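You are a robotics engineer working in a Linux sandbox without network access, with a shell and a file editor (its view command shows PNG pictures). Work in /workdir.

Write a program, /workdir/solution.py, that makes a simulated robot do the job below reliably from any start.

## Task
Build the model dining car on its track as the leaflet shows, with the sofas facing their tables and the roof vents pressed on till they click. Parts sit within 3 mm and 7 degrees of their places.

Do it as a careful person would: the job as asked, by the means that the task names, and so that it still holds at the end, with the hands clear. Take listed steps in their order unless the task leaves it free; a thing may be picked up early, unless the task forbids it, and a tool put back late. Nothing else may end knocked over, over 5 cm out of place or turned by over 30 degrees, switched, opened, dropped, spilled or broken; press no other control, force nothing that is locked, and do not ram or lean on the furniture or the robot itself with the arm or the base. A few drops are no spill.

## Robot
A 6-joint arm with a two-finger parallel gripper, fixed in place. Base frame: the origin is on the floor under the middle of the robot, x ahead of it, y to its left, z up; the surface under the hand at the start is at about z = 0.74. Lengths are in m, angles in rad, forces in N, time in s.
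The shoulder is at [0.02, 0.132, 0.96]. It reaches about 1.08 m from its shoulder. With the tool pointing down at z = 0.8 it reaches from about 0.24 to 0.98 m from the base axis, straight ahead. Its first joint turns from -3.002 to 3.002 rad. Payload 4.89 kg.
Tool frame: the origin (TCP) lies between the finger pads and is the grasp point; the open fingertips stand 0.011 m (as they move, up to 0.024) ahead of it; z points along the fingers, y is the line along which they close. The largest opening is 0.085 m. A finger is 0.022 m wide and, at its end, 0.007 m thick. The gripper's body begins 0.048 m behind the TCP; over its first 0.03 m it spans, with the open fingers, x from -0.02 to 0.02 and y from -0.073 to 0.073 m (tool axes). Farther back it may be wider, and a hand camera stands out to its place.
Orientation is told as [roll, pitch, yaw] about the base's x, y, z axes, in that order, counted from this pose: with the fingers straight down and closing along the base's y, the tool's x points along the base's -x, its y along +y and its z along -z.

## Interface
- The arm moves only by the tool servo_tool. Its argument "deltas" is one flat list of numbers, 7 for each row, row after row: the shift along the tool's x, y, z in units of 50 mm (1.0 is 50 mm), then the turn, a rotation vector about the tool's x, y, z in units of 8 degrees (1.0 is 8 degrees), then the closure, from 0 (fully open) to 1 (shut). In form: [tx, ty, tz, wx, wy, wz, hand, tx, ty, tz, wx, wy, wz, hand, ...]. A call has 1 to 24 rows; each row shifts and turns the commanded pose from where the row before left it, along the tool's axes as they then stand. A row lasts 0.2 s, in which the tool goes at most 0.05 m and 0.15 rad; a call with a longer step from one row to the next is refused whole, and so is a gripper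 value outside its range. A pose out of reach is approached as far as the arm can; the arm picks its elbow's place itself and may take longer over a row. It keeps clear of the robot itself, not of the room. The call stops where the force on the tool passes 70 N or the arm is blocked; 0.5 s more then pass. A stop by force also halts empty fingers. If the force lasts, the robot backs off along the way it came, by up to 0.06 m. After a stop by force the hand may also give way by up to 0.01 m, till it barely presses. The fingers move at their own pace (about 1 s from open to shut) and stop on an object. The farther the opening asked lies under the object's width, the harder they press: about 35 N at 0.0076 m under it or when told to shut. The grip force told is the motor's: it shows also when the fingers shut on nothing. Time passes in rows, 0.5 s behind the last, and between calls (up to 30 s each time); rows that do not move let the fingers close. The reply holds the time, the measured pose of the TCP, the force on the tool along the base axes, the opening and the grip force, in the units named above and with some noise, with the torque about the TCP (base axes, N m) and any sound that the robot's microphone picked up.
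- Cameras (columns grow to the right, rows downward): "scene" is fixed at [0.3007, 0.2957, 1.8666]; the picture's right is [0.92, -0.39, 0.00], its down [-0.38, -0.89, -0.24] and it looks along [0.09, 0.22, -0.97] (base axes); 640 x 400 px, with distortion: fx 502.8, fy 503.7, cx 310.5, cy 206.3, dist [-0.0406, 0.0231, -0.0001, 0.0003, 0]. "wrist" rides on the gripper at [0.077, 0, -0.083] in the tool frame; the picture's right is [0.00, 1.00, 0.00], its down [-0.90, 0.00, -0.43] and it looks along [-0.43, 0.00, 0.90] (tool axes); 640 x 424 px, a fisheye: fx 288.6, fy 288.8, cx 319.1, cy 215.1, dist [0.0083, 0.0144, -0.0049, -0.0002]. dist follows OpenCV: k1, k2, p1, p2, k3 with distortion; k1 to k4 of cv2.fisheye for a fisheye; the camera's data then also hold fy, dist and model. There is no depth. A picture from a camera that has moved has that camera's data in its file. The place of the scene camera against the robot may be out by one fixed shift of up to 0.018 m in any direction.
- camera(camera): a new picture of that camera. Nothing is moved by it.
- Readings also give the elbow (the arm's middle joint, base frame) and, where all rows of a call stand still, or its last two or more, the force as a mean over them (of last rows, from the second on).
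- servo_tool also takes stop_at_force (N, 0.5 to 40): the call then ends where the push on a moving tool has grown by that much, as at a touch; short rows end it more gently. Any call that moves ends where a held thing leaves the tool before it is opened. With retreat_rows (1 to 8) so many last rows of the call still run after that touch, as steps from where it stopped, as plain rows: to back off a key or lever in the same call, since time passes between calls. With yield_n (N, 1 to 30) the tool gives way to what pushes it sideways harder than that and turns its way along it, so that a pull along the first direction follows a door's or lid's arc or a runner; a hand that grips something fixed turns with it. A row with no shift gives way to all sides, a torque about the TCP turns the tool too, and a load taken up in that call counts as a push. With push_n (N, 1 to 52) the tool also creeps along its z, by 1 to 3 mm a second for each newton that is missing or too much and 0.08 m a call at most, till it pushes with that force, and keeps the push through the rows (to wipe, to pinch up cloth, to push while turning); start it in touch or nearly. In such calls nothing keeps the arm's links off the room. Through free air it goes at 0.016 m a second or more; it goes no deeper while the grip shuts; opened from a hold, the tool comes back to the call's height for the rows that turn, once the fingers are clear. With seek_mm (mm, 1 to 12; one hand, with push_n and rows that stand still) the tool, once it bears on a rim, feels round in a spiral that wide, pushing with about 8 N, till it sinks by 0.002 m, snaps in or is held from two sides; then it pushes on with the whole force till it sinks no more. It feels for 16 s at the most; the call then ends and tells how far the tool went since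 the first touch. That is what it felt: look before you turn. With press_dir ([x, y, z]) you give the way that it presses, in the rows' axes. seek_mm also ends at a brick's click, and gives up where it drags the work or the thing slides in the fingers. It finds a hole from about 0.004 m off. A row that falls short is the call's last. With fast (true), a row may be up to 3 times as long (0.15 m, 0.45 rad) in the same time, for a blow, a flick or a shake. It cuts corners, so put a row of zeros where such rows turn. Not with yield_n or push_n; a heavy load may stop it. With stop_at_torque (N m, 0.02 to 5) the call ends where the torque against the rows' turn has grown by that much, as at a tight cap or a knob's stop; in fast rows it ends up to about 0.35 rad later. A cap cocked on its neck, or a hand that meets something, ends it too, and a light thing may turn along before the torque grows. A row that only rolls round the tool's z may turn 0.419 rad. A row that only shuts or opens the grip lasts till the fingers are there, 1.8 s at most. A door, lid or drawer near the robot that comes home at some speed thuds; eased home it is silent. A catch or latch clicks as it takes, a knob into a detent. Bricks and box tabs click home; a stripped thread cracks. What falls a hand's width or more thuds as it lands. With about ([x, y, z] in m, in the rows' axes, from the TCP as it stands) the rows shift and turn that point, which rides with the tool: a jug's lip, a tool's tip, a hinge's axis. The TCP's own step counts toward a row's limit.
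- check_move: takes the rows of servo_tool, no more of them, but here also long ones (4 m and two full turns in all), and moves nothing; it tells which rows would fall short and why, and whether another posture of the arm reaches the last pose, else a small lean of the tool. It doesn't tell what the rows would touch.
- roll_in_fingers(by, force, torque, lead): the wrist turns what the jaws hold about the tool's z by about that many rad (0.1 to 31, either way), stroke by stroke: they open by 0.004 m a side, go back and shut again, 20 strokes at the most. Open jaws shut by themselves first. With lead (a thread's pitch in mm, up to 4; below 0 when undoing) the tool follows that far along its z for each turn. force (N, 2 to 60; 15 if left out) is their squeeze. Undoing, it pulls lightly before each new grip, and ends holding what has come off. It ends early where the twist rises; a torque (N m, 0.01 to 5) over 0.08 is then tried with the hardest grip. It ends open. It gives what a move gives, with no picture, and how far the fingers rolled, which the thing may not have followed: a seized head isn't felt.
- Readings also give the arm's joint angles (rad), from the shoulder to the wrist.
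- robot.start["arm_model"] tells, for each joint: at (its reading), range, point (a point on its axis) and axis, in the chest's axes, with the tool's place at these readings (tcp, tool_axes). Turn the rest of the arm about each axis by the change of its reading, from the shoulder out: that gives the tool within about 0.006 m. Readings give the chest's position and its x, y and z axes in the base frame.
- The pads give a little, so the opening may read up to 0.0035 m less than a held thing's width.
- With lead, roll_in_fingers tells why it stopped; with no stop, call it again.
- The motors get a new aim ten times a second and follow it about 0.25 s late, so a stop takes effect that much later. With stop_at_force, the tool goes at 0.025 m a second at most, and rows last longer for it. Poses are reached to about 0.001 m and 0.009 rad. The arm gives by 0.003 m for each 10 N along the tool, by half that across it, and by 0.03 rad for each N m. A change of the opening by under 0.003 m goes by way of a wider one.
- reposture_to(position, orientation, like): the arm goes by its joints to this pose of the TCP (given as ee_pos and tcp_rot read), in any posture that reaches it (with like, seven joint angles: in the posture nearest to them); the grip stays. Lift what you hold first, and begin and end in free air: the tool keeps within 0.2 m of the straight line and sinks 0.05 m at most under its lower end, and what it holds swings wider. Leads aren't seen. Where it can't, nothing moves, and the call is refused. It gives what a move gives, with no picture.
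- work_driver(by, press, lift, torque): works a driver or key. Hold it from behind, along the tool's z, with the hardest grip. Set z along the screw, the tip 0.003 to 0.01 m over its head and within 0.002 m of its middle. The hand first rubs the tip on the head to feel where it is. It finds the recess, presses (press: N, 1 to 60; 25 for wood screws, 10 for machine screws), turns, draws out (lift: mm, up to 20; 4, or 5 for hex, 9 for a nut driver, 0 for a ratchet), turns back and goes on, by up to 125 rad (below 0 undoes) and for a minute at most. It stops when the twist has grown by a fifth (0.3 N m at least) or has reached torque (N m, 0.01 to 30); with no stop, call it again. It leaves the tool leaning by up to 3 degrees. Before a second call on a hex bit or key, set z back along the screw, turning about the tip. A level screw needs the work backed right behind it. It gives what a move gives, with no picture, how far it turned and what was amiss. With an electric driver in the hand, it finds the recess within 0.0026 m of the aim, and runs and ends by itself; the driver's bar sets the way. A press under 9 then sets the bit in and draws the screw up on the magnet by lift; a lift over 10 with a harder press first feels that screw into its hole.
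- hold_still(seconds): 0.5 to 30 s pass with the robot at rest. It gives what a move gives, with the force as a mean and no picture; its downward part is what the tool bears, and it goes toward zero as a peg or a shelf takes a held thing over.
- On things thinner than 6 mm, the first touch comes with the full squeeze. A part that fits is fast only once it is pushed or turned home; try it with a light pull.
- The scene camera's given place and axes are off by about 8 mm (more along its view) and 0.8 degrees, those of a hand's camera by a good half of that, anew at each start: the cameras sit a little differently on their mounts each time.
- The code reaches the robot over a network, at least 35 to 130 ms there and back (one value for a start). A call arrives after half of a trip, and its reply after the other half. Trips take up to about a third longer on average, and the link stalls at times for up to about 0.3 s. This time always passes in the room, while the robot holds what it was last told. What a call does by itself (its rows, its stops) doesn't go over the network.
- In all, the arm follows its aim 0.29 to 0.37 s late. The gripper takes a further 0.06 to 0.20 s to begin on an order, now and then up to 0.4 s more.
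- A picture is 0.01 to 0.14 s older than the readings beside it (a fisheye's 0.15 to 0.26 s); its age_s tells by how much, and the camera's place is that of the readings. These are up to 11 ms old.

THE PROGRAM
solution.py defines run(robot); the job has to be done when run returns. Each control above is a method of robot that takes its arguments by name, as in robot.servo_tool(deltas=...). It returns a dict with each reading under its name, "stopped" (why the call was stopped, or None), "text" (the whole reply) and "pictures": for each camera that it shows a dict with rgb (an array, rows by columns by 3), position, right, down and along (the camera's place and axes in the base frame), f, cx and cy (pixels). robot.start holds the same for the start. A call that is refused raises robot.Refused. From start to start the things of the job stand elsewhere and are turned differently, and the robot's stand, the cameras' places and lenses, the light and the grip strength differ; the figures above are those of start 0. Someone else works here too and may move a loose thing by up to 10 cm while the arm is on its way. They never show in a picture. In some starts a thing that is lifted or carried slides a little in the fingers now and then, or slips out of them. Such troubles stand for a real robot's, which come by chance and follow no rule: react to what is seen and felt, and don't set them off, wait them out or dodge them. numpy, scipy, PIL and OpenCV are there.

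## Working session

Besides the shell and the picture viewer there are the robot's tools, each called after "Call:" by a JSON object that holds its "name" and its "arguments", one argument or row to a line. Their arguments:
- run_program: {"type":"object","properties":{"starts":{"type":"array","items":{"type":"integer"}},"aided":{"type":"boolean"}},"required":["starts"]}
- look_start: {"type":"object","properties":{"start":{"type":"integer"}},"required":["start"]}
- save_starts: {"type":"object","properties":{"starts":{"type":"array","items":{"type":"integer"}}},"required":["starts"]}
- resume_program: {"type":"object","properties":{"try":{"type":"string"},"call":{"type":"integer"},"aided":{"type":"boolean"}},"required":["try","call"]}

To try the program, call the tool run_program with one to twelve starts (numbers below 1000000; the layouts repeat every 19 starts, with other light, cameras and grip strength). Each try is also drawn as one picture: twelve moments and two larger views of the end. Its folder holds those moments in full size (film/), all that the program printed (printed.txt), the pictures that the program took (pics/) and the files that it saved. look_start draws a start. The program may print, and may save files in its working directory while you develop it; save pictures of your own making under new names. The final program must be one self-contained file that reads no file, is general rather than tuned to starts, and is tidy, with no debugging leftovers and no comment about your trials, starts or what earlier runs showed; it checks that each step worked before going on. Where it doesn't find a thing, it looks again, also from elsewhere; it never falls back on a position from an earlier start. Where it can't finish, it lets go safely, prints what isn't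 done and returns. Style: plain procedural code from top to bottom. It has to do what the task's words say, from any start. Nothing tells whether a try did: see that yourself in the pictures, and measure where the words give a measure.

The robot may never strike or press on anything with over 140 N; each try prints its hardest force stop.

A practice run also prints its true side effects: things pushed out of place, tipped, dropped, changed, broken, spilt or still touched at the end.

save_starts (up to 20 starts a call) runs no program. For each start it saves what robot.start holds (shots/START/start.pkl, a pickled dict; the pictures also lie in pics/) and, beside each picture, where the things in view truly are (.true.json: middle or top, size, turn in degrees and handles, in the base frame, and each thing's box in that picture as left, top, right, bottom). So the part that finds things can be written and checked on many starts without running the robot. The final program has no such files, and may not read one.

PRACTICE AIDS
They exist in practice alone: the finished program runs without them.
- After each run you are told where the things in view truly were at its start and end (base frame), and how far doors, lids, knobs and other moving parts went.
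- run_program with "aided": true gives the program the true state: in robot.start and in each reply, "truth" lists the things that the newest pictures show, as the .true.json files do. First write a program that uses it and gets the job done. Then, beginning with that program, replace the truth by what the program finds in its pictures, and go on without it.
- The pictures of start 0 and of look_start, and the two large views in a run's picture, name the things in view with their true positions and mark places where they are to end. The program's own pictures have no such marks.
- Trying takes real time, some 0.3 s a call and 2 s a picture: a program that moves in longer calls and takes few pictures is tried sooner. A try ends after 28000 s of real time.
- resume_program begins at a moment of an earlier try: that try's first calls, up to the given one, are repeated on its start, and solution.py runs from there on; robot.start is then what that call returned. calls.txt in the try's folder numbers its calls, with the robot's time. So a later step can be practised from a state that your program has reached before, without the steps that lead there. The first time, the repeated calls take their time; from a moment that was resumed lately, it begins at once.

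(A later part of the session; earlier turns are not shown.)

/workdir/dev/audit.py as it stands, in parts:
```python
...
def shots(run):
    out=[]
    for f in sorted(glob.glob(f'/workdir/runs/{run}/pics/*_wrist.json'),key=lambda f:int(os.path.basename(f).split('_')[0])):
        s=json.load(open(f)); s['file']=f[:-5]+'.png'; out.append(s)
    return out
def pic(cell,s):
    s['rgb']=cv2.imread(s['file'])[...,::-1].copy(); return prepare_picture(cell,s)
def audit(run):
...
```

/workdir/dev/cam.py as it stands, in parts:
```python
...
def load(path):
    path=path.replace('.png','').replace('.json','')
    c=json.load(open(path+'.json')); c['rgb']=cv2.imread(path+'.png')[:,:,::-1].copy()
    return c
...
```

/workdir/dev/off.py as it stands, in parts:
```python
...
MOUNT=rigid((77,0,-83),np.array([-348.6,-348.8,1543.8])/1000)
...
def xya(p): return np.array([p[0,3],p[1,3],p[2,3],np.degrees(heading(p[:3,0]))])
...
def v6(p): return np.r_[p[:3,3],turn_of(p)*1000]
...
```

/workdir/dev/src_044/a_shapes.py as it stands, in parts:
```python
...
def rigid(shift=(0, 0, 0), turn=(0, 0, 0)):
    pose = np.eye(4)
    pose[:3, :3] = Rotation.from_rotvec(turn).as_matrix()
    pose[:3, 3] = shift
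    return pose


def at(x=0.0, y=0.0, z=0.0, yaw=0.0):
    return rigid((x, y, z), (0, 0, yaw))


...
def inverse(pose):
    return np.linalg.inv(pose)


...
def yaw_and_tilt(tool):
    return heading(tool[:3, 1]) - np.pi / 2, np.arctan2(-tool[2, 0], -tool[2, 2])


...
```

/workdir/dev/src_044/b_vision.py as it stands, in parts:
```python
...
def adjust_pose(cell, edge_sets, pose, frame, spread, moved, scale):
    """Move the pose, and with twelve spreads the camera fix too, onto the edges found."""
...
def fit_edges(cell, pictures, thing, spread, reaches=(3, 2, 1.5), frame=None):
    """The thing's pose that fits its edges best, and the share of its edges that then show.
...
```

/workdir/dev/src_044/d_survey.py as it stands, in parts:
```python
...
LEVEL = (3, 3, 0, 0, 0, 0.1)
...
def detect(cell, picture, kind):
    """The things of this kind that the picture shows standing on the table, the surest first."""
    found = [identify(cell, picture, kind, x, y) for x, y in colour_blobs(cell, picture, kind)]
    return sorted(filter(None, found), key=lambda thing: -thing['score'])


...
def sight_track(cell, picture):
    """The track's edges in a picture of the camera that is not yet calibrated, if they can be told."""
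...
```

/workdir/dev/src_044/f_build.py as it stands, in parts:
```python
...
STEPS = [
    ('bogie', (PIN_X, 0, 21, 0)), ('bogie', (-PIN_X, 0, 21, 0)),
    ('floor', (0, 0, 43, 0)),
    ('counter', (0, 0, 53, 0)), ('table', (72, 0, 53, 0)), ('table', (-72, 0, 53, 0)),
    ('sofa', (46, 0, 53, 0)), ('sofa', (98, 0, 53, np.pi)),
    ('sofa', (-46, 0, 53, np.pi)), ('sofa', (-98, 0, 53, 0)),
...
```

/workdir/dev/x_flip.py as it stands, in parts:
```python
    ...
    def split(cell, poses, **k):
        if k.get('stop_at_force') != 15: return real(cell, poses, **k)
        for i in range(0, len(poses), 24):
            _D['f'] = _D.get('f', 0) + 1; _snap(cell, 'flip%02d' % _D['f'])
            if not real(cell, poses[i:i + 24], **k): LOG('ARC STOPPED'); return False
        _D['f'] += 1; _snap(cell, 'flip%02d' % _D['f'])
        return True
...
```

View /tmp/a.png

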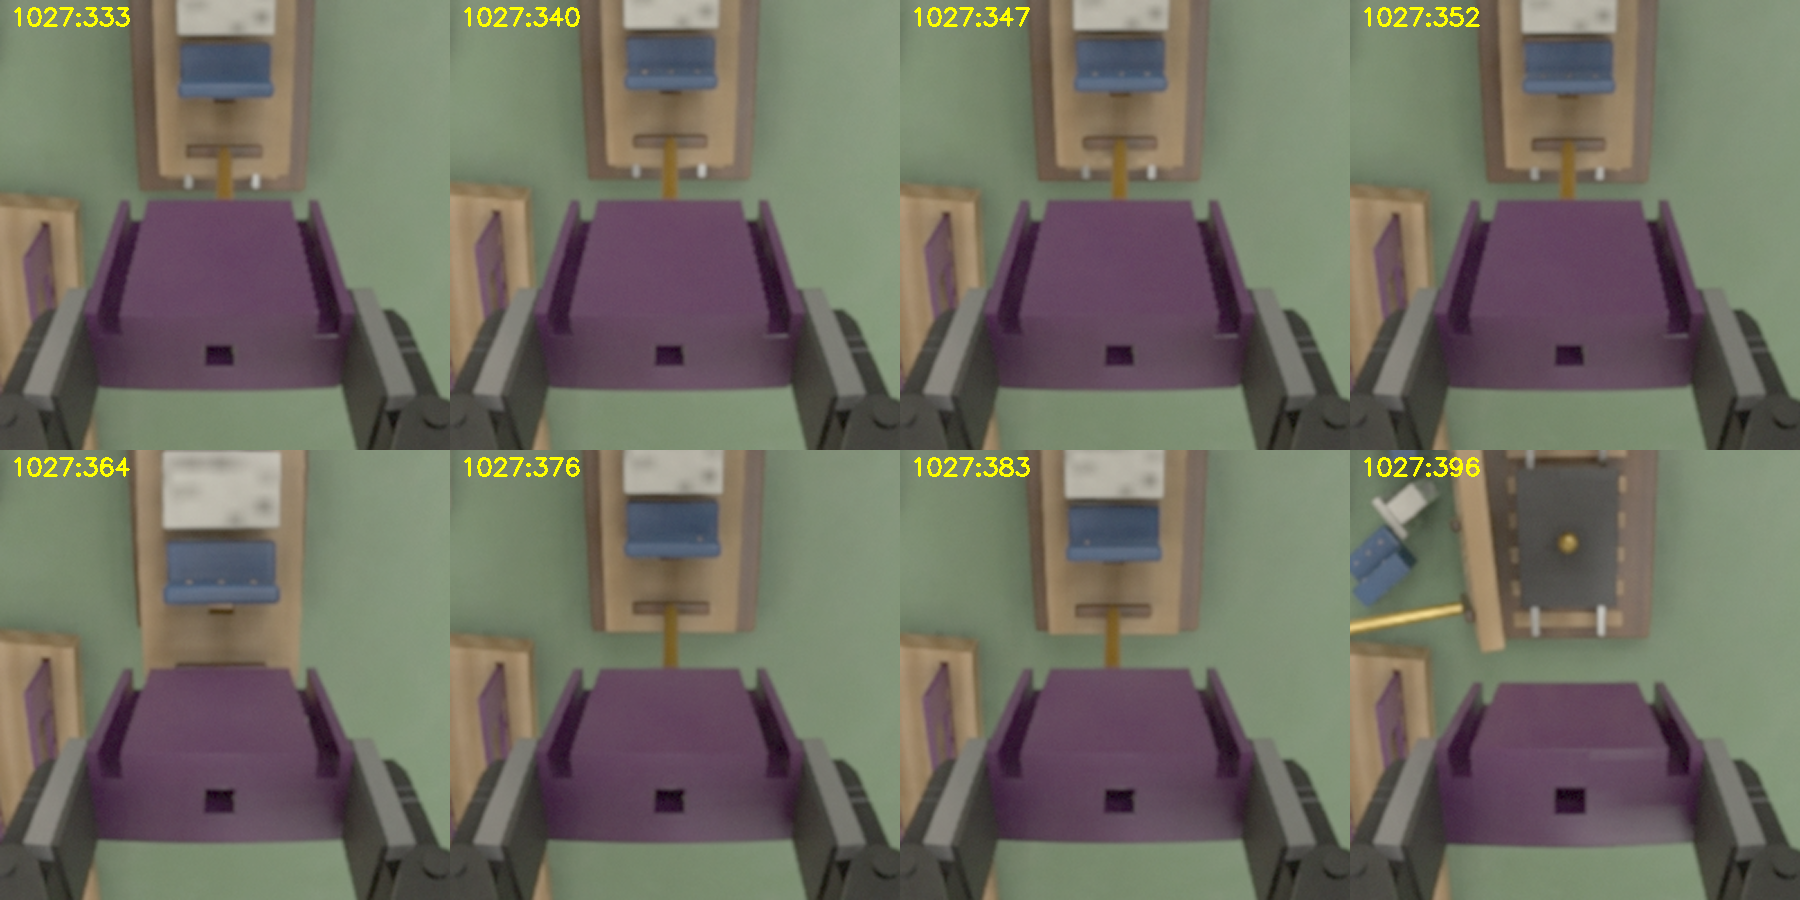

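```bash
cd /workdir; cat dev/audit.py; cat dev/src/y_main.py; cat dev/src/z_debug.py; sed -n '/^def carriage_end/,/^def /p;/^def end/,/^def /p' dev/src/a_shapes.py; grep -n "end" dev/src/a_shapes.py dev/src/e_grasp.py | head -30
```

```text
# measures the inside of the car in the last pictures before the roof went on
exec(open('/workdir/dev/off.py').read())
import os
def shots(run):
    out=[]
    for f in sorted(glob.glob(f'/workdir/runs/{run}/pics/*_wrist.json'),key=lambda f:int(os.path.basename(f).split('_')[0])):
        s=json.load(open(f)); s['file']=f[:-5]+'.png'; out.append(s)
    return out
def pic(cell,s):
    s['rgb']=cv2.imread(s['file'])[...,::-1].copy(); return prepare_picture(cell,s)
def audit(run):
    cell={'mount':MOUNT,'held':None,'gap':85,'camera fix':np.eye(4),'table':740.,'things':[],'table tone':np.array([-.2,-.35,4.4])}
    S=shots(run); P=[pic(cell,s) for s in S[1:11]]
    for i,p in enumerate(P):
        d=detect(cell,p,'track')
        if d: break
    track=cell['track']=dict(d[0],placed=True)
    if track['pose'][:2,1]@track['pose'][:2,3]<0: track['pose']=track['pose']@at(yaw=np.pi)
    P=[p for p in P[i+1:] if p['tool'][2,3]<950]
    es=[e for p in P if (e:=sight_track(cell,p))]; spread=(20,20,20,0,0,.1,10,10,10,.03,.03,.03)
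    for sc in (10,2,.5): track['pose'],_,_=adjust_pose(cell,es,track['pose'],track['pose'],spread,np.zeros(12),sc)
    track['pose'],q=fit_edges(cell,[e['picture'] for e in es],track,spread,(3,2,1.5)); cell['table']=track['pose'][2,3]
    T=track['pose']; cell['things']=[track]+[dict(kind=k,pose=T@at(*p),placed=True,place=p) for k,p in STEPS[2:14]]
    views={}
    for s in S:
        t=inverse(T)@given_pose(s)@inverse(MOUNT)
        if abs(abs(t[0,3])-ROD_X)<6 and abs(t[1,3])<6 and abs(t[2,3]-168)<4:
            cell['gap']=20; p=pic(cell,s)
            if (p['labels']==BLUE).sum()>300: views[t[0,3]>0]=p
    V=list(views.values()); res=[]
    for th in cell['things'][1:]:
        pose,q=fit_edges(cell,V,th,(1,1,0,0,0,1/SHAPES[th['kind']]['radius']),(4,3,2,1.5)); th['pose']=pose
        if th['kind']=='floor':
            for o in cell['things'][2:]: o['pose']=pose@at(z=-43)@at(*o['place'])
        d=inverse(T@at(*th['place']))@pose; res.append((th['kind'],np.hypot(*d[:2,3]),abs(np.degrees(heading(d[:3,0]))),q))
    print(run,'views',len(V),'max mm %.1f max deg %.1f min quality %.2f'%(max(r[1] for r in res),max(r[2] for r in res),min(r[3] for r in res)),' '.join('%s:%.1f'%(r[0][0],r[1]) for r in res))
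    ims=[]
    for p in V:
        im=(255*(p['image']/255.)**.6).astype(np.uint8)[10:330,240:400]; ims.append(np.rot90(im).copy())
    while len(ims)<2: ims.append(np.zeros((160,320,3),np.uint8))
    im=cv2.resize(np.hstack(ims),None,fx=1.25,fy=1.25,interpolation=cv2.INTER_CUBIC); cv2.putText(im,run[9:],(5,18),0,.6,(255,255,0),2); return im
if __name__=='__main__':
    runs=sorted(os.path.basename(d) for d in glob.glob(f'/workdir/runs/{sys.argv[1]}_start*'))
    grid('/tmp/a.png',[audit(r) for r in runs],2)
# ---------------------------------------------------------------- the job

def survey(cell):
    """Find the track, calibrate the camera on it, and find the parts."""
    cell['track'] = find_track(cell)
    calibrate(cell)
    cell['things'] = [cell['track']]
    search_table(cell, NEEDED)
    cell['table edges'] = ConvexHull(obstacle_points(cell)[1:, :2]).equations
    if not things_of(cell, 'rack'):
        raise Mishap('the rack with the walls was not found')
    stand = things_of(cell, 'rack')[0]
    stand = look_at(cell, stand) or stand
    cell['things'] += [dict(stand, kind='wall', pose=stand['pose'] @ at(0, RACK_Y * side, RACK_Z)) for side in BOTH]
    stand.update(kind='empty_rack', placed=True)


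def prepare(cell):
    for _ in range(3):
        try:
            return survey(cell)
        except (Mishap, cell['robot'].Refused) as trouble:
            print(f'While looking round: {trouble}.')
    raise Unfinished('the table could not be surveyed')


def clear_away(cell):
    """Lay down what the hand still holds, at the last just where it is, and lift the hand clear."""
    for attempt in range(3):
        try:
            if cell['held'] and attempt < 2:
                set_down(cell)
            elif cell['held']:
                move_up(cell, cell['table'] - cell['tool'][2, 3], step=3, stop_at_force=3)
                let_go(cell)
            move_up(cell, max(cell['table'] + 260 - cell['tool'][2, 3], 0), step=25)
            return
        except (Mishap, cell['robot'].Refused) as trouble:
            print(f'While clearing away: {trouble}.')


def run(robot):
    cell = {'robot': robot, 'things': [], 'held': None, 'lost': {}, 'failed poses': [], 'closure': 0.0, 'sounds': '',
            'table': 740.0, 'table tone': np.array([-0.2, -0.35, 4.4]), 'camera fix': np.eye(4),
            'reading offset': np.zeros(3)}
    note_reading(cell, robot.start)
    cell['mount'] = inverse(cell['tool']) @ given_pose(robot.start['pictures']['wrist'])
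    try:
        prepare(cell)
        build(cell)
        print('The dining car is built.')
    except Unfinished as trouble:
        print(f'Not finished: {trouble}. Not in place:', ', '.join(kind for kind, _ in steps_left(cell)))
    clear_away(cell)



# ================= dev hooks (not in the final program)
import pickle as _pk, time as _tm, traceback as _tb
np.set_printoptions(precision=2, suppress=True, linewidth=220)
_D = dict(n=0, calls=0, t0=_tm.time(), truth=None, cell=None, clock=0, step=-1)
_NAME = dict(floor='carriage floor', sofa='model sofa', table='model table', counter='model counter', end='carriage end', wall='window wall', roof='carriage roof', vent='roof vent')
def _xya(p): return np.array([p[0, 3], p[1, 3], p[2, 3], np.degrees(heading(p[:3, 0]))])
def _v6(p): return np.r_[p[:3, 3], turn_of(p) * 1000]
_F = open('log.txt', 'w')
def LOG(*a): print('[%d %.0fs]' % (_D['calls'], _D['clock']), *a, flush=True, file=_F)
def _state(cell): return {k: v for k, v in cell.items() if k != 'robot'}
def REPORT(cell):
    LOG('fix', _v6(cell['camera fix']), cell['reading offset'], cell['mount'][:3, 3], 'table %.2f' % cell['table'], 'real %.0f' % (_tm.time() - _D['t0']))
    for t in sorted(cell['things'], key=lambda t: t['kind']): print('   ', t['kind'], _xya(t['pose']), '%.2f' % t.get('score', 0), t['placed'], file=_F)
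class _Robot:
    def __init__(s, r): s.r = r; s.start = r.start; s.Refused = r.Refused
    def __getattr__(s, n):
        f = getattr(s.r, n)
        def g(**k):
            try: q = f(**k)
            except s.Refused as e:
                LOG('REFUSED', e); _D['calls'] += 1; raise
            _D['calls'] += 1; _D['clock'] = q.get('clock', _D['clock'])
            if q.get('truth'): _D['truth'] = q['truth']
            if n != 'camera':
                if q.get('stopped') and (_D.get('seat') is None or 'as was asked' not in q['stopped']): LOG('STOPPED', q['stopped'], q['wrist_force'])
                if q.get('heard'): LOG('SOUND', q.get('heard'))
            return q
        return g
_note = note_reading
def note_reading(cell, reply): _D['cell'] = cell; _note(cell, reply)
_prep = prepare_picture
def prepare_picture(cell, shot):
    _D['n'] += 1; s = dict(shot); s['rgb'] = cv2.imencode('.png', shot['rgb'])[1]
    _pk.dump(dict(shot=s, cell=_state(cell), truth=_D['truth'], calls=_D['calls']), open('p%03d.pkl' % _D['n'], 'wb'))
    return _prep(cell, shot)
_upd = update_things
def update_things(cell, picture):
    b = {id(t): t for t in cell['things']}; t0 = _tm.time(); _upd(cell, picture); a = {id(t): t for t in cell['things']}
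    f = lambda t: '%s(%.0f,%.0f,%.0f|%.2f)' % (t['kind'], *_xya(t['pose'])[[0, 1, 3]], t.get('score', 0))
    LOG('p%03d' % _D['n'], _xya(cell['tool']).round(), '%.1fs' % (_tm.time() - t0), *['+' + f(t) for i, t in a.items() if i not in b], *['-' + f(t) for i, t in b.items() if i not in a])
_run = run
RESUME = None
DROPS = None
def run(robot):
    robot = _Robot(robot)
    _D['rng'] = np.random.default_rng(int(robot.start['pictures']['wrist']['rgb'].sum()) if 'wrist' in (robot.start.get('pictures') or {}) else 1)
    _D['drops'] = list(DROPS(_D['rng'])) if DROPS else []
    if _D['drops']: LOG('test drops at steps', _D['drops'])
    try:
        return _run(robot)
    except Exception: LOG('CRASH', _tb.format_exc()); raise
    finally: REPORT(_D['cell'])
def _done(c): return sum(t['placed'] and t['kind'] in GUIDES for t in c['things'])
def _wrap(name, before=None, after=None):
    f = globals()[name]
    def g(cell, *a, **k):
        b = before(cell, *a) if before else None
        r = f(cell, *a, **k)
        if after: after(cell, r, b, *a)
        return r
    globals()[name] = g
def _near(t):
    return min([x for x in _D['truth'] or [] if x['name'] == _NAME.get(t['kind'], t['kind'])], key=lambda x: np.linalg.norm(np.array(x['centre']) * 1000 - t['pose'][:3, 3]), default=None)
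def _truth(t):
    x = _near(t)
    if not x: return ''
    k = SHAPES[t['kind']]['corners']; mid = apply(t['pose'], (k.min(0) + k.max(0)) / 2)
    return 'TRUE d %s yaw %s tilt %s' % ((np.array(x['centre']) * 1000 - mid).round(1), x['yaw'], x['tilt'])
def _tilt(p): return 'tilt %.0f' % np.degrees(np.arccos(np.clip(p[2, 2], -1, 1)))
def _bi(c, k, p):
    if _D['step'] == STEPS.index((k, p)): return
    i = _D['step'] = STEPS.index((k, p)); LOG('===== step', i, k, p, 'real %.0f' % (_tm.time() - _D['t0']))
    _pk.dump(dict(cell=_state(c), calls=_D['calls'], n=_D['n']), open('s%02d.pkl' % i, 'wb'))
_try = try_part
def try_part(cell, kind, place):
    _bi(cell, kind, place); _D['seat'] = None; _D['all'] = False; _D['tries'] = _D.get('tries', 0) + 1
    _pk.dump(dict(cell=_state(cell), calls=_D['calls'], n=_D['n']), open('t%02d.pkl' % _D['tries'], 'wb'))
    try: return _try(cell, kind, place)
    except Mishap as e: LOG('MISHAP', kind, e, '(next t%02d)' % (_D['tries'] + 1), 'tool', _xya(cell['tool']), 'line', [f.name for f in _tb.extract_tb(e.__traceback__)][2:]); raise
_wrap('prepare', None, lambda c, r, b: REPORT(c))
_wrap('find_part', None, lambda c, t, b, *a: LOG('found', t['kind'], _xya(t['pose']), _tilt(t['pose']), _truth(t)))
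_wrap('locate', lambda c, *a: (_tm.time(), _D['n']), lambda c, t, b, k, p: LOG('LOCATE p%03d-%03d %.0fs' % (b[1] + 1, _D['n'], _tm.time() - b[0]), _xya(p), '->', (_xya(t['pose']), _tilt(t['pose']), t['score'], _truth(t)) if t else None))
_wrap('best_grip', lambda c, *a: _tm.time(), lambda c, r, b, t, g: g and not (c['held'] and c['held']['kind'] == 'wall') and LOG('grip of %d' % len(g), '%.1fs' % (_tm.time() - b), None if r is None else ('SHIFT' if r['rest'] is not None else 'SCOOP' if len(r['way']) > 1 else 'fit', np.degrees(yaw_and_tilt(r['pose'] @ r['way'][0])).round().tolist(), r['width'], r['opening'], r['tool'][:3, 3], 'cost %.1f' % r['cost'], 'stretch %.0f' % stretch(r['pose'] @ r['way'][0]))))
_wrap('set_down', lambda c: c['held'], lambda c, r, t: LOG('set down', _xya(t['pose']), _tilt(t['pose']), 'track', apply(inverse(c['track']['pose']), t['pose'][:3, 3])))
_wrap('pick_up', None, lambda c, r, b, t, g: LOG('pick p%03d' % _D['n'], 'gap %.1f' % c['gap'], 'F', c['force'], _v6(t['in hand'] @ g['tool']), _truth(t)))
def _am(c, r, b, p):
    t = c['held']; d = _v6(t['in hand'] @ inverse(b))
    x = _near(t); k = SHAPES[t['kind']]['corners']; mid = apply(t['pose'], (k.min(0) + k.max(0)) / 2)
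    LOG('in hand p%03d' % _D['n'], d, 'gap %.1f' % c['gap'], 'SLID' if abs(d[2]) > 1 else '', 'TRUE d %s tilt %s' % (p['tool'][:3, :3].T @ (np.array(x['centre']) * 1000 - mid), x['tilt']) if x else '')
_wrap('measure_in_hand', lambda c, p: c['held']['in hand'], _am)
_wrap('measure_car', lambda c, p: [(t, t['pose']) for t in c['things']], lambda c, r, b, p: LOG('car p%03d' % _D['n'], *['%s %s' % (t['kind'], _v6(inverse(q) @ t['pose'])[[0, 1, 5]]) for t, q in b if t['pose'] is not q]))
def _bw(c, seat, top): _D['seat'] = seat; return c['held']['in hand']
def _aw(c, r, b, *a): _D['seat'] = None; LOG('level wall', _v6(c['held']['in hand'] @ inverse(b)))
_wrap('level_wall', _bw, _aw)
def _bl(c, seat, e): _D['seat'] = _D['last seat'] = seat; LOG('hover', _v6(inverse(seat) @ c['held']['pose']), _truth(c['held']))
def _al(c, r, b, *a): _D['seat'] = None; LOG('lower ->', '%.2f' % r)
_wrap('lower', _bl, _al)
_wrap('press_home', lambda c: _D.update(seat=_D['last seat']), lambda c, r, b: _al(c, r, b))
def _af(c, r, b, *a):
    s = _D.get('seat')
    if s is not None and c['held']: LOG('    ', _v6(inverse(s) @ c['held']['pose']), 'F', s[:3, :3].T @ c['force'], 'M', s[:3, :3].T @ c['moment'], '' if r else 'stop')
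_wrap('follow', None, _af)
def _as(c, r, b, t, place):
    LOG('CHECK p%03d' % _D['n'], t['kind'], r, 'vs seat', _v6(inverse(seat_of(c, t['kind'], place)) @ t['pose'])[[0, 1, 5]], _truth(t))
_wrap('sits_well', None, _as)
_wrap('draw_out', lambda c: c['held']['pose'], lambda c, r, b: apart(b, c['held']['pose']) > 2 and LOG('DRAWN OUT', c['held']['pose'][:3, 3] - b[:3, 3]))
_wrap('ways_out', None, lambda c, r, b, *a: LOG('way out', r[0]))
def _ad(c, r, b, t): _D['all'] = False; LOG('DRAGGED', t['kind'], _xya(t['pose']), '->', _xya(c['lost'][t['kind']]), '%.0fs' % (_tm.time() - b))
_wrap('drag_clear', lambda c, t: _D.update(all=True) or _tm.time(), _ad)
_wrap('follow', None, lambda c, r, b, *a: _D.get('all') and LOG('  at', _xya(c['tool']), np.degrees(yaw_and_tilt(c['tool'])).round(), 'F', c['force'], 'gap %.1f' % c['gap'], r))
_wrap('pick_up', lambda c, t, g: _D.update(all=t['kind'] == 'wall' and t['pose'][2, 2] < 0.9), lambda c, *a: _D.update(all=False))
_insert = insert
def insert(cell, kind, place):
    if _D['step'] in _D['drops']:
        _D['drops'].remove(_D['step']); rows = int(_D['rng'].integers(5, 15))
        goal = at(z=GUIDES[kind][0] + 12) @ seat_of(cell, kind, place) @ inverse(cell['held']['in hand'])
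        real = follow
        def partial(cell, poses, **k):
            globals()['follow'] = real
            n = int(_D['rng'].integers(max(4, len(poses) - (6 if kind == 'wall' else 3)), len(poses))); m = max(n - 12, 0)
            if m: real(cell, poses[:m], rest=0)
            leg = poses[m:n + 1]; p = poses[n - 2] @ cell['held']['in hand']
            LOG('TEST DROP', kind, _xya(p), 'track', apply(inverse(cell['track']['pose']), p[:3, 3]), n, len(poses))
            steps = [inverse(a) @ b for a, b in zip([cell['aim'], *leg], leg)]
            wide = float(np.clip(1 - (cell['gap'] + 12) / 85.3, 0, 1))
            rows = [[*s[:3, 3] / 50, *turn_of(s) / np.radians(8), wide if i >= len(steps) - 3 else 1.0] for i, s in enumerate(steps)]
            note_reading(cell, cell['robot'].servo_tool(deltas=np.ravel(rows).tolist()))
            set_opening(cell, 0); raise Mishap('test drop failed')
        globals()['follow'] = partial
        travel(cell, goal)
    return _insert(cell, kind, place)

_wrap('check_furniture', lambda c, p: len(steps_left(c)), lambda c, r, b, p: b != len(steps_left(c)) and LOG('UNDONE p%03d' % _D['n'], steps_left(c)[0]))
_wrap('make_room', lambda c, t, s: LOG('MAKE ROOM', t['kind'], apply(inverse(c['track']['pose']), t['pose'][:3, 3])) or _pk.dump(dict(cell=_state(c), thing=t), open('m%02d.pkl' % _D['tries'], 'wb')))
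def _ur(c, r, b, p, s):
    if s['pose'] is not b: LOG('RACK p%03d' % _D['n'], _xya(b), '->', _xya(s['pose']))
_wrap('update_rack', lambda c, p, s: s['pose'], _ur)
def _fake_rack(c, k, seat):
    if DROPS and k == 'wall' and _D['rng'].random() < 0.0 and _D.get('faked', 0) < 1:
        _D['faked'] = 1; r = _D['rng']; s = things_of(c, 'empty_rack', True)[0]; d, a = r.uniform(40, 100), r.uniform(0, 6.3)
        m = s['pose'] @ at(d * np.cos(a), d * np.sin(a), 0, r.uniform(-.4, .4)) @ inverse(s['pose'])
        LOG('TEST: BELIEVED RACK SHIFTED from', _xya(s['pose']))
        for t in [w for w in things_of(c, 'wall') if w['pose'][2, 2] > .9 and gap_between(w, s) < -3] + [s]: t['pose'] = m @ t['pose']
_wrap('find_part', _fake_rack)
_wrap('inspect_bogies', lambda c: c['track']['pose'], lambda c, r, b: LOG('BOGIES p%03d track moved' % _D['n'], _xya(inverse(b) @ c['track']['pose']), *[_truth(t) for t in things_of(c, 'bogie', True)]))
dev/src/a_shapes.py:73:                ends=corners[edges[:, :2]], normals=normals[edges[:, 2:]])
dev/src/a_shapes.py:98:        points.append((a + u * (b - a) + v * (c - a))[(u + v)[:, 0] < 1.001])
dev/src/a_shapes.py:104:    """A window wall: its two rails, its end panels and the pillars between its windows."""
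dev/src/a_shapes.py:157:    end=shape([PURPLE], [DARK, GREY], [
dev/src/e_grasp.py:6:               sofa=[(1, 36, 0), (0, 18, 0), (2, 29, 14.4)], end=[(1, 58, 0), (0, 29, -2), (2, 50, 25)],
dev/src/e_grasp.py:10:TIP_HEIGHTS = dict(bogie=(9, 14), floor=(2, 4), counter=(6, 14), table=(7, 14), sofa=(3, 8), end=(30, 38),
dev/src/e_grasp.py:18:    turns = dict(sofa=1, end=1, vent=12).get(kind, 2)
dev/src/e_grasp.py:43:            grips.append(grip_of(pose, tool, width, 2 * i + 3 * j + 3 * camera_inside + turn / 2))
dev/src/e_grasp.py:62:        poses.append(rigid(-np.append((corners.min(0) + corners.max(0))[:2] / 2, corners[:, 2].min()), turn))
dev/src/e_grasp.py:133:    Those near its ends only serve to stand it in the rack again.
dev/src/e_grasp.py:142:        grips.append(grip_of(pose, tool, 4, cost + abs(shift) / 6, rest, way, (23,)))
dev/src/e_grasp.py:147:    """The slanted grips near the ends of a roof that lies on its back, in which it can be turned over."""
dev/src/e_grasp.py:298:    cell['failed poses'].append(thing['pose'] @ grip['way'][0])
dev/src/e_grasp.py:313:    cell['failed poses'].append(cell['aim'])
dev/src/e_grasp.py:357:    A roof that is being turned over is stood on its far end, and swivels between the pads as the hand sinks.
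dev/src/e_grasp.py:389:        places.append(place)
dev/src/e_grasp.py:409:        cell['failed poses'].append(way_down(held, place)[0])
dev/src/e_grasp.py:435:            options.append((cramped + 10 * pushed + outside + far / 5 + detour, shift))
dev/src/e_grasp.py:460:        options.append((np.hypot(*(spot - cloud.mean(0))[:2]) + 30 * abs(tilt) + abs(last_joint(tool)), tool))
```

```bash
cd /workdir; sed -n 1,48p dev/src/e_grasp.py; sed -n 150,168p dev/src/a_shapes.py; cat > /tmp/cal.py <<'E'
__name__='x'
exec(open('/workdir/dev/audit.py').read())
def calib(run):
    f=f'/tmp/cal_{run}.pkl'
    if os.path.exists(f): return pickle.load(open(f,'rb'))
    cell={'mount':MOUNT,'held':None,'gap':85,'camera fix':np.eye(4),'table':740.,'things':[],'table tone':np.array([-.2,-.35,4.4])}
    S=shots(run); P=[pic(cell,s) for s in S[1:11]]
    for i,p in enumerate(P):
        d=detect(cell,p,'track')
        if d: break
    track=cell['track']=dict(d[0],placed=True)
    if track['pose'][:2,1]@track['pose'][:2,3]<0: track['pose']=track['pose']@at(yaw=np.pi)
    P=[p for p in P[i+1:] if p['tool'][2,3]<950]
    es=[e for p in P if (e:=sight_track(cell,p))]; spread=(20,20,20,0,0,.1,10,10,10,.03,.03,.03)
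    for sc in (10,2,.5): track['pose'],_,_=adjust_pose(cell,es,track['pose'],track['pose'],spread,np.zeros(12),sc)
    track['pose'],q=fit_edges(cell,[e['picture'] for e in es],track,spread,(3,2,1.5)); cell['table']=track['pose'][2,3]
    pickle.dump(cell,open(f,'wb')); return cell
def num(s): return int(os.path.basename(s['file']).split('_')[0])
E
cat > /tmp/m1.py <<'E'
exec(open('/tmp/cal.py').read())
run='045_start1027'; cell=calib(run); T=cell['track']['pose']; print(v6(cell['camera fix']),xya(T))
S={num(s):s for s in shots(run)}
for n in (298,304,316,325,333,340,347,352,364,376,383,396):
    cell['gap']=57; p=pic(cell,S[n]); t=inverse(T)@p['tool']; print(n,'tool',t[:3,3],np.degrees(yaw_and_tilt(t)))
    if n in (298,316,325): continue
    place=STEPS[10 if n==304 else 11][1]
    floor=dict(kind='floor',pose=T@at(0,0,43),placed=True)
    end=dict(kind='end',pose=T@at(z=85.2)@at(*place),placed=False); cell['held']=end
    cell['things']=[cell['track'],floor,end]+[dict(kind=k,pose=T@at(*q),placed=True) for k,q in STEPS[3:10]]
    base=end['pose']; fits=[]
    for a in np.radians([0,3,-3,6,-6,10,-10,15,-15]):
      for dz in (0,2,-2):
        end['pose']=p['tool']@rigid((0,0,dz),(0,a,0))@inverse(p['tool'])@base
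        fits.append(fit_edges(cell,[p],end,(2,2,2,.02,.1,.02),(5,3,2,1.5),p['tool']))
    end['pose'],q=max(fits,key=lambda f:f[1]); 
    floor['pose'],qf=fit_edges(cell,[p],floor,LEVEL,(5,3,2,1.5))
    seat=floor['pose']@at(z=-43)@at(*place)
    print('   in hand',v6(inverse(end['pose'])@p['tool'])[:3],'q %.2f'%q,'vs seat',v6(inverse(seat)@end['pose']),'floor',xya(inverse(T)@floor['pose']),'%.2f'%qf)
E
OMP_NUM_THREADS=1 python /tmp/m1.py
```

```text
# ---------------------------------------------------------------- choosing a grip

# The ways to pinch a part: along which of its axes, the width there and the middle of that width.
PINCHES = dict(bogie=[(1, 46, 0), (0, 66, 0)], floor=[(1, 58, 0)],
               counter=[(1, 36, 0), (0, 22, 0), (2, 38.5, 19.2)], table=[(1, 36, 0), (0, 24, 0), (2, 21.3, 10.6)],
               sofa=[(1, 36, 0), (0, 18, 0), (2, 29, 14.4)], end=[(1, 58, 0), (0, 29, -2), (2, 50, 25)],
               wall=[(1, 4, 0)], roof=[(1, 58, 0)], vent=[(1, 17, 0)])
# To be fitted into the car, a part is pinched across from above: the heights over its foot
# that the fingertips may then have, and how far off its middle they may be.
TIP_HEIGHTS = dict(bogie=(9, 14), floor=(2, 4), counter=(6, 14), table=(7, 14), sofa=(3, 8), end=(30, 38),
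                   wall=(31,), roof=(2, 4), vent=(2.5,))
SHIFTS = dict(floor=(0, 20, -20, 40, -40), roof=(0, 20, -20, 40, -40), wall=(0, 28, -28, 56, -56),
              sofa=(0, -5), vent=(0,))


def twins_of(kind, pose):
    """The poses in which the part looks just the same."""
    turns = dict(sofa=1, end=1, vent=12).get(kind, 2)
    return [pose @ at(yaw=2 * np.pi * k / turns) for k in range(turns)]


def grip_of(pose, tool, width, cost, rest=None, way=None, spares=(11, 7)):
    """A grip on a part that lies in this pose, with the tool's pose on the part and the width pinched.

    The fingers come in at the first pose of way, wider by one of the spares, and go along it as they shut.
    A grip with a rest only serves to lay the part down elsewhere, that way up.
    """
    return dict(pose=pose, tool=tool, width=width, cost=cost, rest=rest, way=way or [tool], spares=spares)


def fitting_grips(cell, thing, seat):
    """The grips in which the part can go straight into its seat."""
    kind, track, width = thing['kind'], cell['track']['pose'], PINCHES[thing['kind']][0][1]
    outward = apply(inverse(track), seat[:3, 3])[0] * track[:3, 0]
    grips = []
    for pose, side, (i, height), (j, shift) in product(
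            twins_of(kind, thing['pose']), (0, np.pi), enumerate(TIP_HEIGHTS[kind]),
            enumerate(SHIFTS.get(kind, (0, 5, -5)))):
        tool = tool_pose((shift, 0, height + finger_reach(width)), side)
        if pose[2, 2] > 0.88 and reachable(cell, seat @ tool):
            camera_inside = (seat @ tool)[:3, 0] @ outward < -20
            turn = abs(last_joint(seat @ tool) - last_joint(pose @ tool))
            grips.append(grip_of(pose, tool, width, 2 * i + 3 * j + 3 * camera_inside + turn / 2))
    return grips


def resting_poses(kind, pose, axis):
    """How a part that is pinched along this axis may be laid down: upright or on a side; a roof also on its back.
        turned(BRASS, [(5.9, 23), (5.9, 34.9), (2.5, 38.5)])]),
    table=shape([WHITE], [GREY], [
        block(WHITE, 23.7, 35.7, 19.3, 21.3, bevel=0.7),
        block(WHITE, 11.7, 33.6, 0, 20), block(DARK, 5.8, 18.8, -0.02, 1)]),
    sofa=shape([BLUE], [], [
        block(BLUE, 17.9, 35.8, 0, 13.1, bevel=0.7), block(DARK, 5.8, 18.8, -0.02, 1),
        block(BLUE, 5.5, 35.4, 10, 28.8, x=-5.95, bevel=1)]),
    end=shape([PURPLE], [DARK, GREY], [
        block(PURPLE, 18.1, 57.8, 0, 49.9, x=-3.35),
        block(PURPLE, 24.8, 41.9, 0, 49.9),
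        *(block(PURPLE, 24.8, 2.8, 0, 49.9, y=27.5 * s) for s in BOTH),
        block(DARK, 7, 7, 49, 49.92), block(DARK, 7, 35, -0.02, 1),
        block(DARK, 5, 24.4, 2.4, 44, x=-14)]),
    wall=shape([PURPLE], [], wall()),
    roof=shape([WHITE], [], [
        solid(WHITE, [(152.9 * i, y * j, z) for i in BOTH for j in BOTH
                      for y, z in ((28.75, 0), (28.75, 8.1), (22.5, 12.4), (10.5, 14.75))]),
        *(turned(DARK, [(3.9, 14), (3.9, 14.77)], x=ROD_X * s) for s in BOTH)]),
    vent=shape([BRASS], [TAN], [turned(BRASS, [(8.55, 0), (8.55, 10.65), (3.9, 14.9)])]),
[ 0.96 -1.96  2.11 -5.37  2.12  0.33] [614.84  99.45 740.76 -90.  ]
298 tool [298.9  -31.79  76.97] [-150.48   -0.06]
304 tool [137.59  -1.02 187.58] [-179.99    0.18]
   in hand [-0.68 -0.31 50.06] q 0.69 vs seat [  0.74   0.23  84.53  -4.89 -14.46  -3.42] floor [-0.57 -0.77 43.   -0.03] 0.98
316 tool [137.31  -1.1  158.44] [-180.     -0.52]
325 tool [505.85  -2.14  76.64] [21.56 -0.08]
333 tool [-137.96    0.61  188.51] [-179.97    0.49]
   in hand [ 1.43 -0.04 57.15] q 0.81 vs seat [  0.4    1.69  78.37   3.86 -53.21  -2.08] floor [ 0.75 -0.92 43.   -0.04] 0.93
340 tool [-137.13   -1.55  196.02] [-179.98    1.74]
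   in hand [ 1.45 -0.05 57.17] q 0.80 vs seat [  0.54  -0.31  85.83   6.25 -31.61  -1.04] floor [ 0.19 -1.   43.   -0.07] 0.93
347 tool [-136.01   -1.79  195.5 ] [-179.98    1.72]
   in hand [ 1.55 -0.02 57.22] q 0.81 vs seat [  1.22  -0.46  85.26   6.51 -33.86  -1.61] floor [ 0.66 -1.11 43.   -0.07] 0.92
352 tool [-135.31   -2.39  195.9 ] [-179.98    1.72]
   in hand [ 1.62 -0.01 57.24] q 0.81 vs seat [  2.02  -1.16  85.63   6.58 -34.53  -2.09] floor [ 0.53 -0.95 43.   -0.05] 0.94
364 tool [-137.96   -1.74  196.94] [-179.97    1.83]
   in hand [-1.   -0.08 57.16] q 0.79 vs seat [-11.17  -2.71  87.14   4.01 132.16 -21.91] floor [ 4.08  4.29 43.    1.19] 0.26
376 tool [-136.36    1.3   194.44] [-179.95    1.75]
   in hand [-1.05 -0.07 57.1 ] q 0.83 vs seat [ -6.52  -0.1   84.7    2.49 131.73  -1.89] floor [ 1.21  1.69 43.    0.03] 0.39
383 tool [-135.59   -1.5   195.27] [-179.99    2.06]
   in hand [-1.06 -0.05 57.09] q 0.84 vs seat [ -4.13  -2.86  85.57  -2.68 136.82  -5.5 ] floor [-0.71  1.72 43.    0.19] 0.36
396 tool [-133.2    -0.73  195.39] [-180.34    1.43]
   in hand [-2.5   0.13 55.59] q 0.85 vs seat [ -5.29  -4.07  87.72   7.58 232.24 -12.97] floor [-0.77  3.74 43.    0.02] 0.31
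```

```bash
cd /workdir; cat dev/brief.sh; for d in runs/044_start*; do awk '/===== step 10/,/===== step 12/' $d/log.txt | grep -E "lower ->|in hand" | cut -c1-170; done | head -70; awk '/===== step 11/,/===== step 12/' runs/044_start164/log.txt | cut -c1-200
```

```text
#!/bin/bash
# brief.sh RUN FROMSTEP [n]: the log without the fine print
sed -n "/step $2 /,\$p" /workdir/runs/$1/log.txt | grep -v "^\[[0-9 s]*\]     \|^    \|\] car p\|\] p[0-9]* .*s$\|force on the tool changed" | sed 's/np.float64//; s/array//g; s/; the commanded.*//' | cut -c1-190 | head -${3:-40}
[328 709s] in hand p079 [ 0.23  0.41  0.04  0.09 -2.45 -0.57] gap 58.1  TRUE d [ 1.15  0.36 -0.01] tilt 0
[338 735s] lower -> 0.26
[354 768s] in hand p083 [ 0.17  0.38  0.05  0.12 -3.71 -0.52] gap 58.0  TRUE d [-1.1  -0.21 -0.17] tilt 0
[363 792s] lower -> -0.05
[352 721s] in hand p077 [-0.28  0.52  0.02 -0.03 -2.6  -0.5 ] gap 57.7  TRUE d [ 0.96 -0.1   0.12] tilt 0
[361 745s] lower -> -0.02
[377 777s] in hand p081 [ 0.    0.42  0.02  0.28 -0.37 -0.3 ] gap 57.8  TRUE d [-0.45 -0.39 -0.63] tilt 0
[386 801s] lower -> 0.69
[331 701s] in hand p073 [ 0.12  0.32  0.02 -0.13 -1.87 -0.12] gap 57.8  TRUE d [-0.61  0.14  0.18] tilt 0
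[341 727s] lower -> -0.32
[358 758s] in hand p077 [-0.12  0.33  0.03 -0.14 -2.86  0.31] gap 57.7  TRUE d [ 0.47 -0.08  0.82] tilt 0
[367 783s] lower -> -0.03
[388 859s] in hand p093 [0.23 0.43 0.02 0.16 0.77 0.4 ] gap 58.0  TRUE d [-0.27  0.03  0.4 ] tilt 0
[399 886s] lower -> 0.18
[418 923s] in hand p097 [ 0.06  0.42  0.03 -0.18 -3.37 -0.01] gap 57.9  TRUE d [-0.05 -0.46  0.21] tilt 0
[429 951s] lower -> -0.13
[330 702s] in hand p075 [-0.29  0.38  0.01 -0.25 -1.67 -0.12] gap 58.2  TRUE d [ 0.27 -0.11 -0.13] tilt 0
[338 717s] lower -> 67.09
[340 719s] in hand p076 [ 0.02  0.02  0.01  0.03 -0.9  -0.26] gap 58.2  TRUE d [ 0.4  -0.81  0.06] tilt 0
[349 744s] lower -> -0.22
[366 775s] in hand p080 [ 0.15  0.36  0.04 -0.03 -2.58 -0.76] gap 57.8  TRUE d [0.38 0.62 0.94] tilt 0
[375 798s] lower -> 0.06
[423 909s] in hand p097 [-0.12  0.22  0.02  0.04 -1.34  0.05] gap 57.8  TRUE d [ 0.09 -0.15  0.23] tilt 0
[432 933s] lower -> 0.18
[448 967s] in hand p101 [ 0.08  0.18  0.04  0.23 -3.11 -0.56] gap 58.2  TRUE d [ 0.71  0.74 -0.2 ] tilt 0
[456 989s] lower -> -0.13
[337 725s] in hand p078 [ 0.11  0.29  0.02  0.23 -1.04 -0.3 ] gap 58.1  TRUE d [-0.58 -0.29  1.1 ] tilt 0
[347 750s] lower -> -0.02
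[365 788s] in hand p082 [ 0.11  0.35  0.04 -0.13 -2.44 -0.66] gap 58.1  TRUE d [0.98 0.05 0.94] tilt 0
[375 814s] lower -> 0.17
[351 734s] in hand p076 [ 0.15  0.32  0.02  0.06 -1.24  0.18] gap 58.0  TRUE d [-0.36 -0.83  0.15] tilt 0
[362 761s] lower -> -0.22
[381 797s] in hand p080 [-0.09  0.36  0.03 -0.11 -2.01 -0.02] gap 58.1  TRUE d [0.62 0.12 0.36] tilt 0
[392 824s] lower -> -0.03
[301 612s] in hand p062 [-0.22  0.34  0.02  0.11 -1.18  0.37] gap 58.0  TRUE d [-0.75 -0.1   0.32] tilt 0
[310 637s] lower -> 0.18
[327 673s] in hand p066 [-0.17  0.4   0.01 -0.17 -1.63  1.09] gap 58.1  TRUE d [ 1.11 -0.25  0.62] tilt 0
[337 699s] lower -> 0.19
[293 589s] in hand p064 [ 0.13  0.33  0.04  0.27 -1.13 -0.52] gap 58.1  TRUE d [0.03 0.74 0.77] tilt 0
[297 597s] lower -> 71.76
[299 598s] in hand p065 [ 0.03  0.04  0.03  0.38 -1.04 -0.22] gap 58.1  TRUE d [-0.33  0.4   0.2 ] tilt 0
[308 623s] lower -> -0.06
[325 657s] in hand p069 [-0.07  0.08  0.03 -0.16 -1.48  0.15] gap 58.4  TRUE d [0.03 0.71 0.47] tilt 0
[333 679s] lower -> 0.16
[402 890s] ===== step 11 end (-137.5, 0, 53, 0) real 1115
[405 897s] p095 [ 740.  227.  862. -163.] 0.1s
[405 897s] found end [740.58 226.27 740.27  14.98] tilt 0 TRUE d [-0.6  0.3 -0.2] yaw -165.0 tilt 0
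[405 897s] grip of 12 0.0s ('fit', [15.0, 0.0], 58, 69, array([ 0.  ,  0.  , 49.24]), 'cost 1.1', 'stretch 609')
[414 911s] pick p096 gap 57.9 F [-0.13  0.06  1.84] [-0.42  0.    0.68  0.   -2.    0.  ] TRUE d [-0.7  0.  -0.2] yaw -165.0 tilt 0
[418 923s] in hand p097 [ 0.06  0.42  0.03 -0.18 -3.37 -0.01] gap 57.9  TRUE d [-0.05 -0.46  0.21] tilt 0
[418 923s] car p097 floor [ 0.48 -0.07  0.06]
[419 925s] hover [-0.65 -0.16 77.17  2.18  3.63 -1.49] TRUE d [-0.8 -0.4 -0.4] yaw 135.0 tilt 0
[420 927s]      [-0.65 -0.16 77.17  2.18  3.63 -1.49] F [ 0.19 -0.18 -0.52] M [-0.02 -0.01 -0.  ] 
[421 930s]      [-0.58 -0.8  72.27  2.18  3.63 -1.49] F [-0.11  0.03 -0.48] M [ 0.01 -0.01  0.  ] 
[422 933s]      [-0.08 -0.59 68.87  2.18  3.63 -1.49] F [ 0.22  0.01 -0.5 ] M [ 0.01 -0.03 -0.01] 
[423 936s]      [-0.08  0.12 64.37  2.18  3.63 -1.49] F [ 0.33  0.06 -0.32] M [ 0.01 -0.03 -0.01] 
[424 939s]      [-0.45 -0.45 45.07  2.18 -0.37 -1.49] F [1.94 0.75 0.25] M [ 0.02 -0.12 -0.02] 
[425 940s]      [-0.51 -0.45 44.97  2.18  3.63 -1.49] F [ 0.9  -0.06 -0.14] M [ 0.    0.   -0.01] 
[426 943s]      [-0.15 -0.52 23.87  2.18  3.63 -1.49] F [ 0.17  0.14 -0.52] M [ 0.02  0.01 -0.02] 
[427 946s]      [-0.08 -0.16  9.17  2.18  3.63 -1.49] F [-0.14 -0.11 -0.5 ] M [-0.04  0.01  0.01] 
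[428 949s]      [-0.26 -0.3   1.17  2.18 -1.37  0.51] F [ 0.42 -0.14 -1.  ] M [-0.02 -0.02 -0.  ] stop
[429 951s]      [-0.33 -0.05 -0.13  0.18 -1.37  0.52] F [1.06 0.78 0.3 ] M [-0.01 -0.06 -0.01] stop
[429 951s] lower -> -0.13
[432 954s] car p098 floor [-0.27  0.28 -0.56]
[432 954s] CHECK p098 end True vs seat [-0.4  -0.29 -0.18] TRUE d [-0.9 -0.6 -0.2] yaw 135.0 tilt 0
[432 954s] ===== step 12 wall (0, -23.55, 53, 0) real 1222
```

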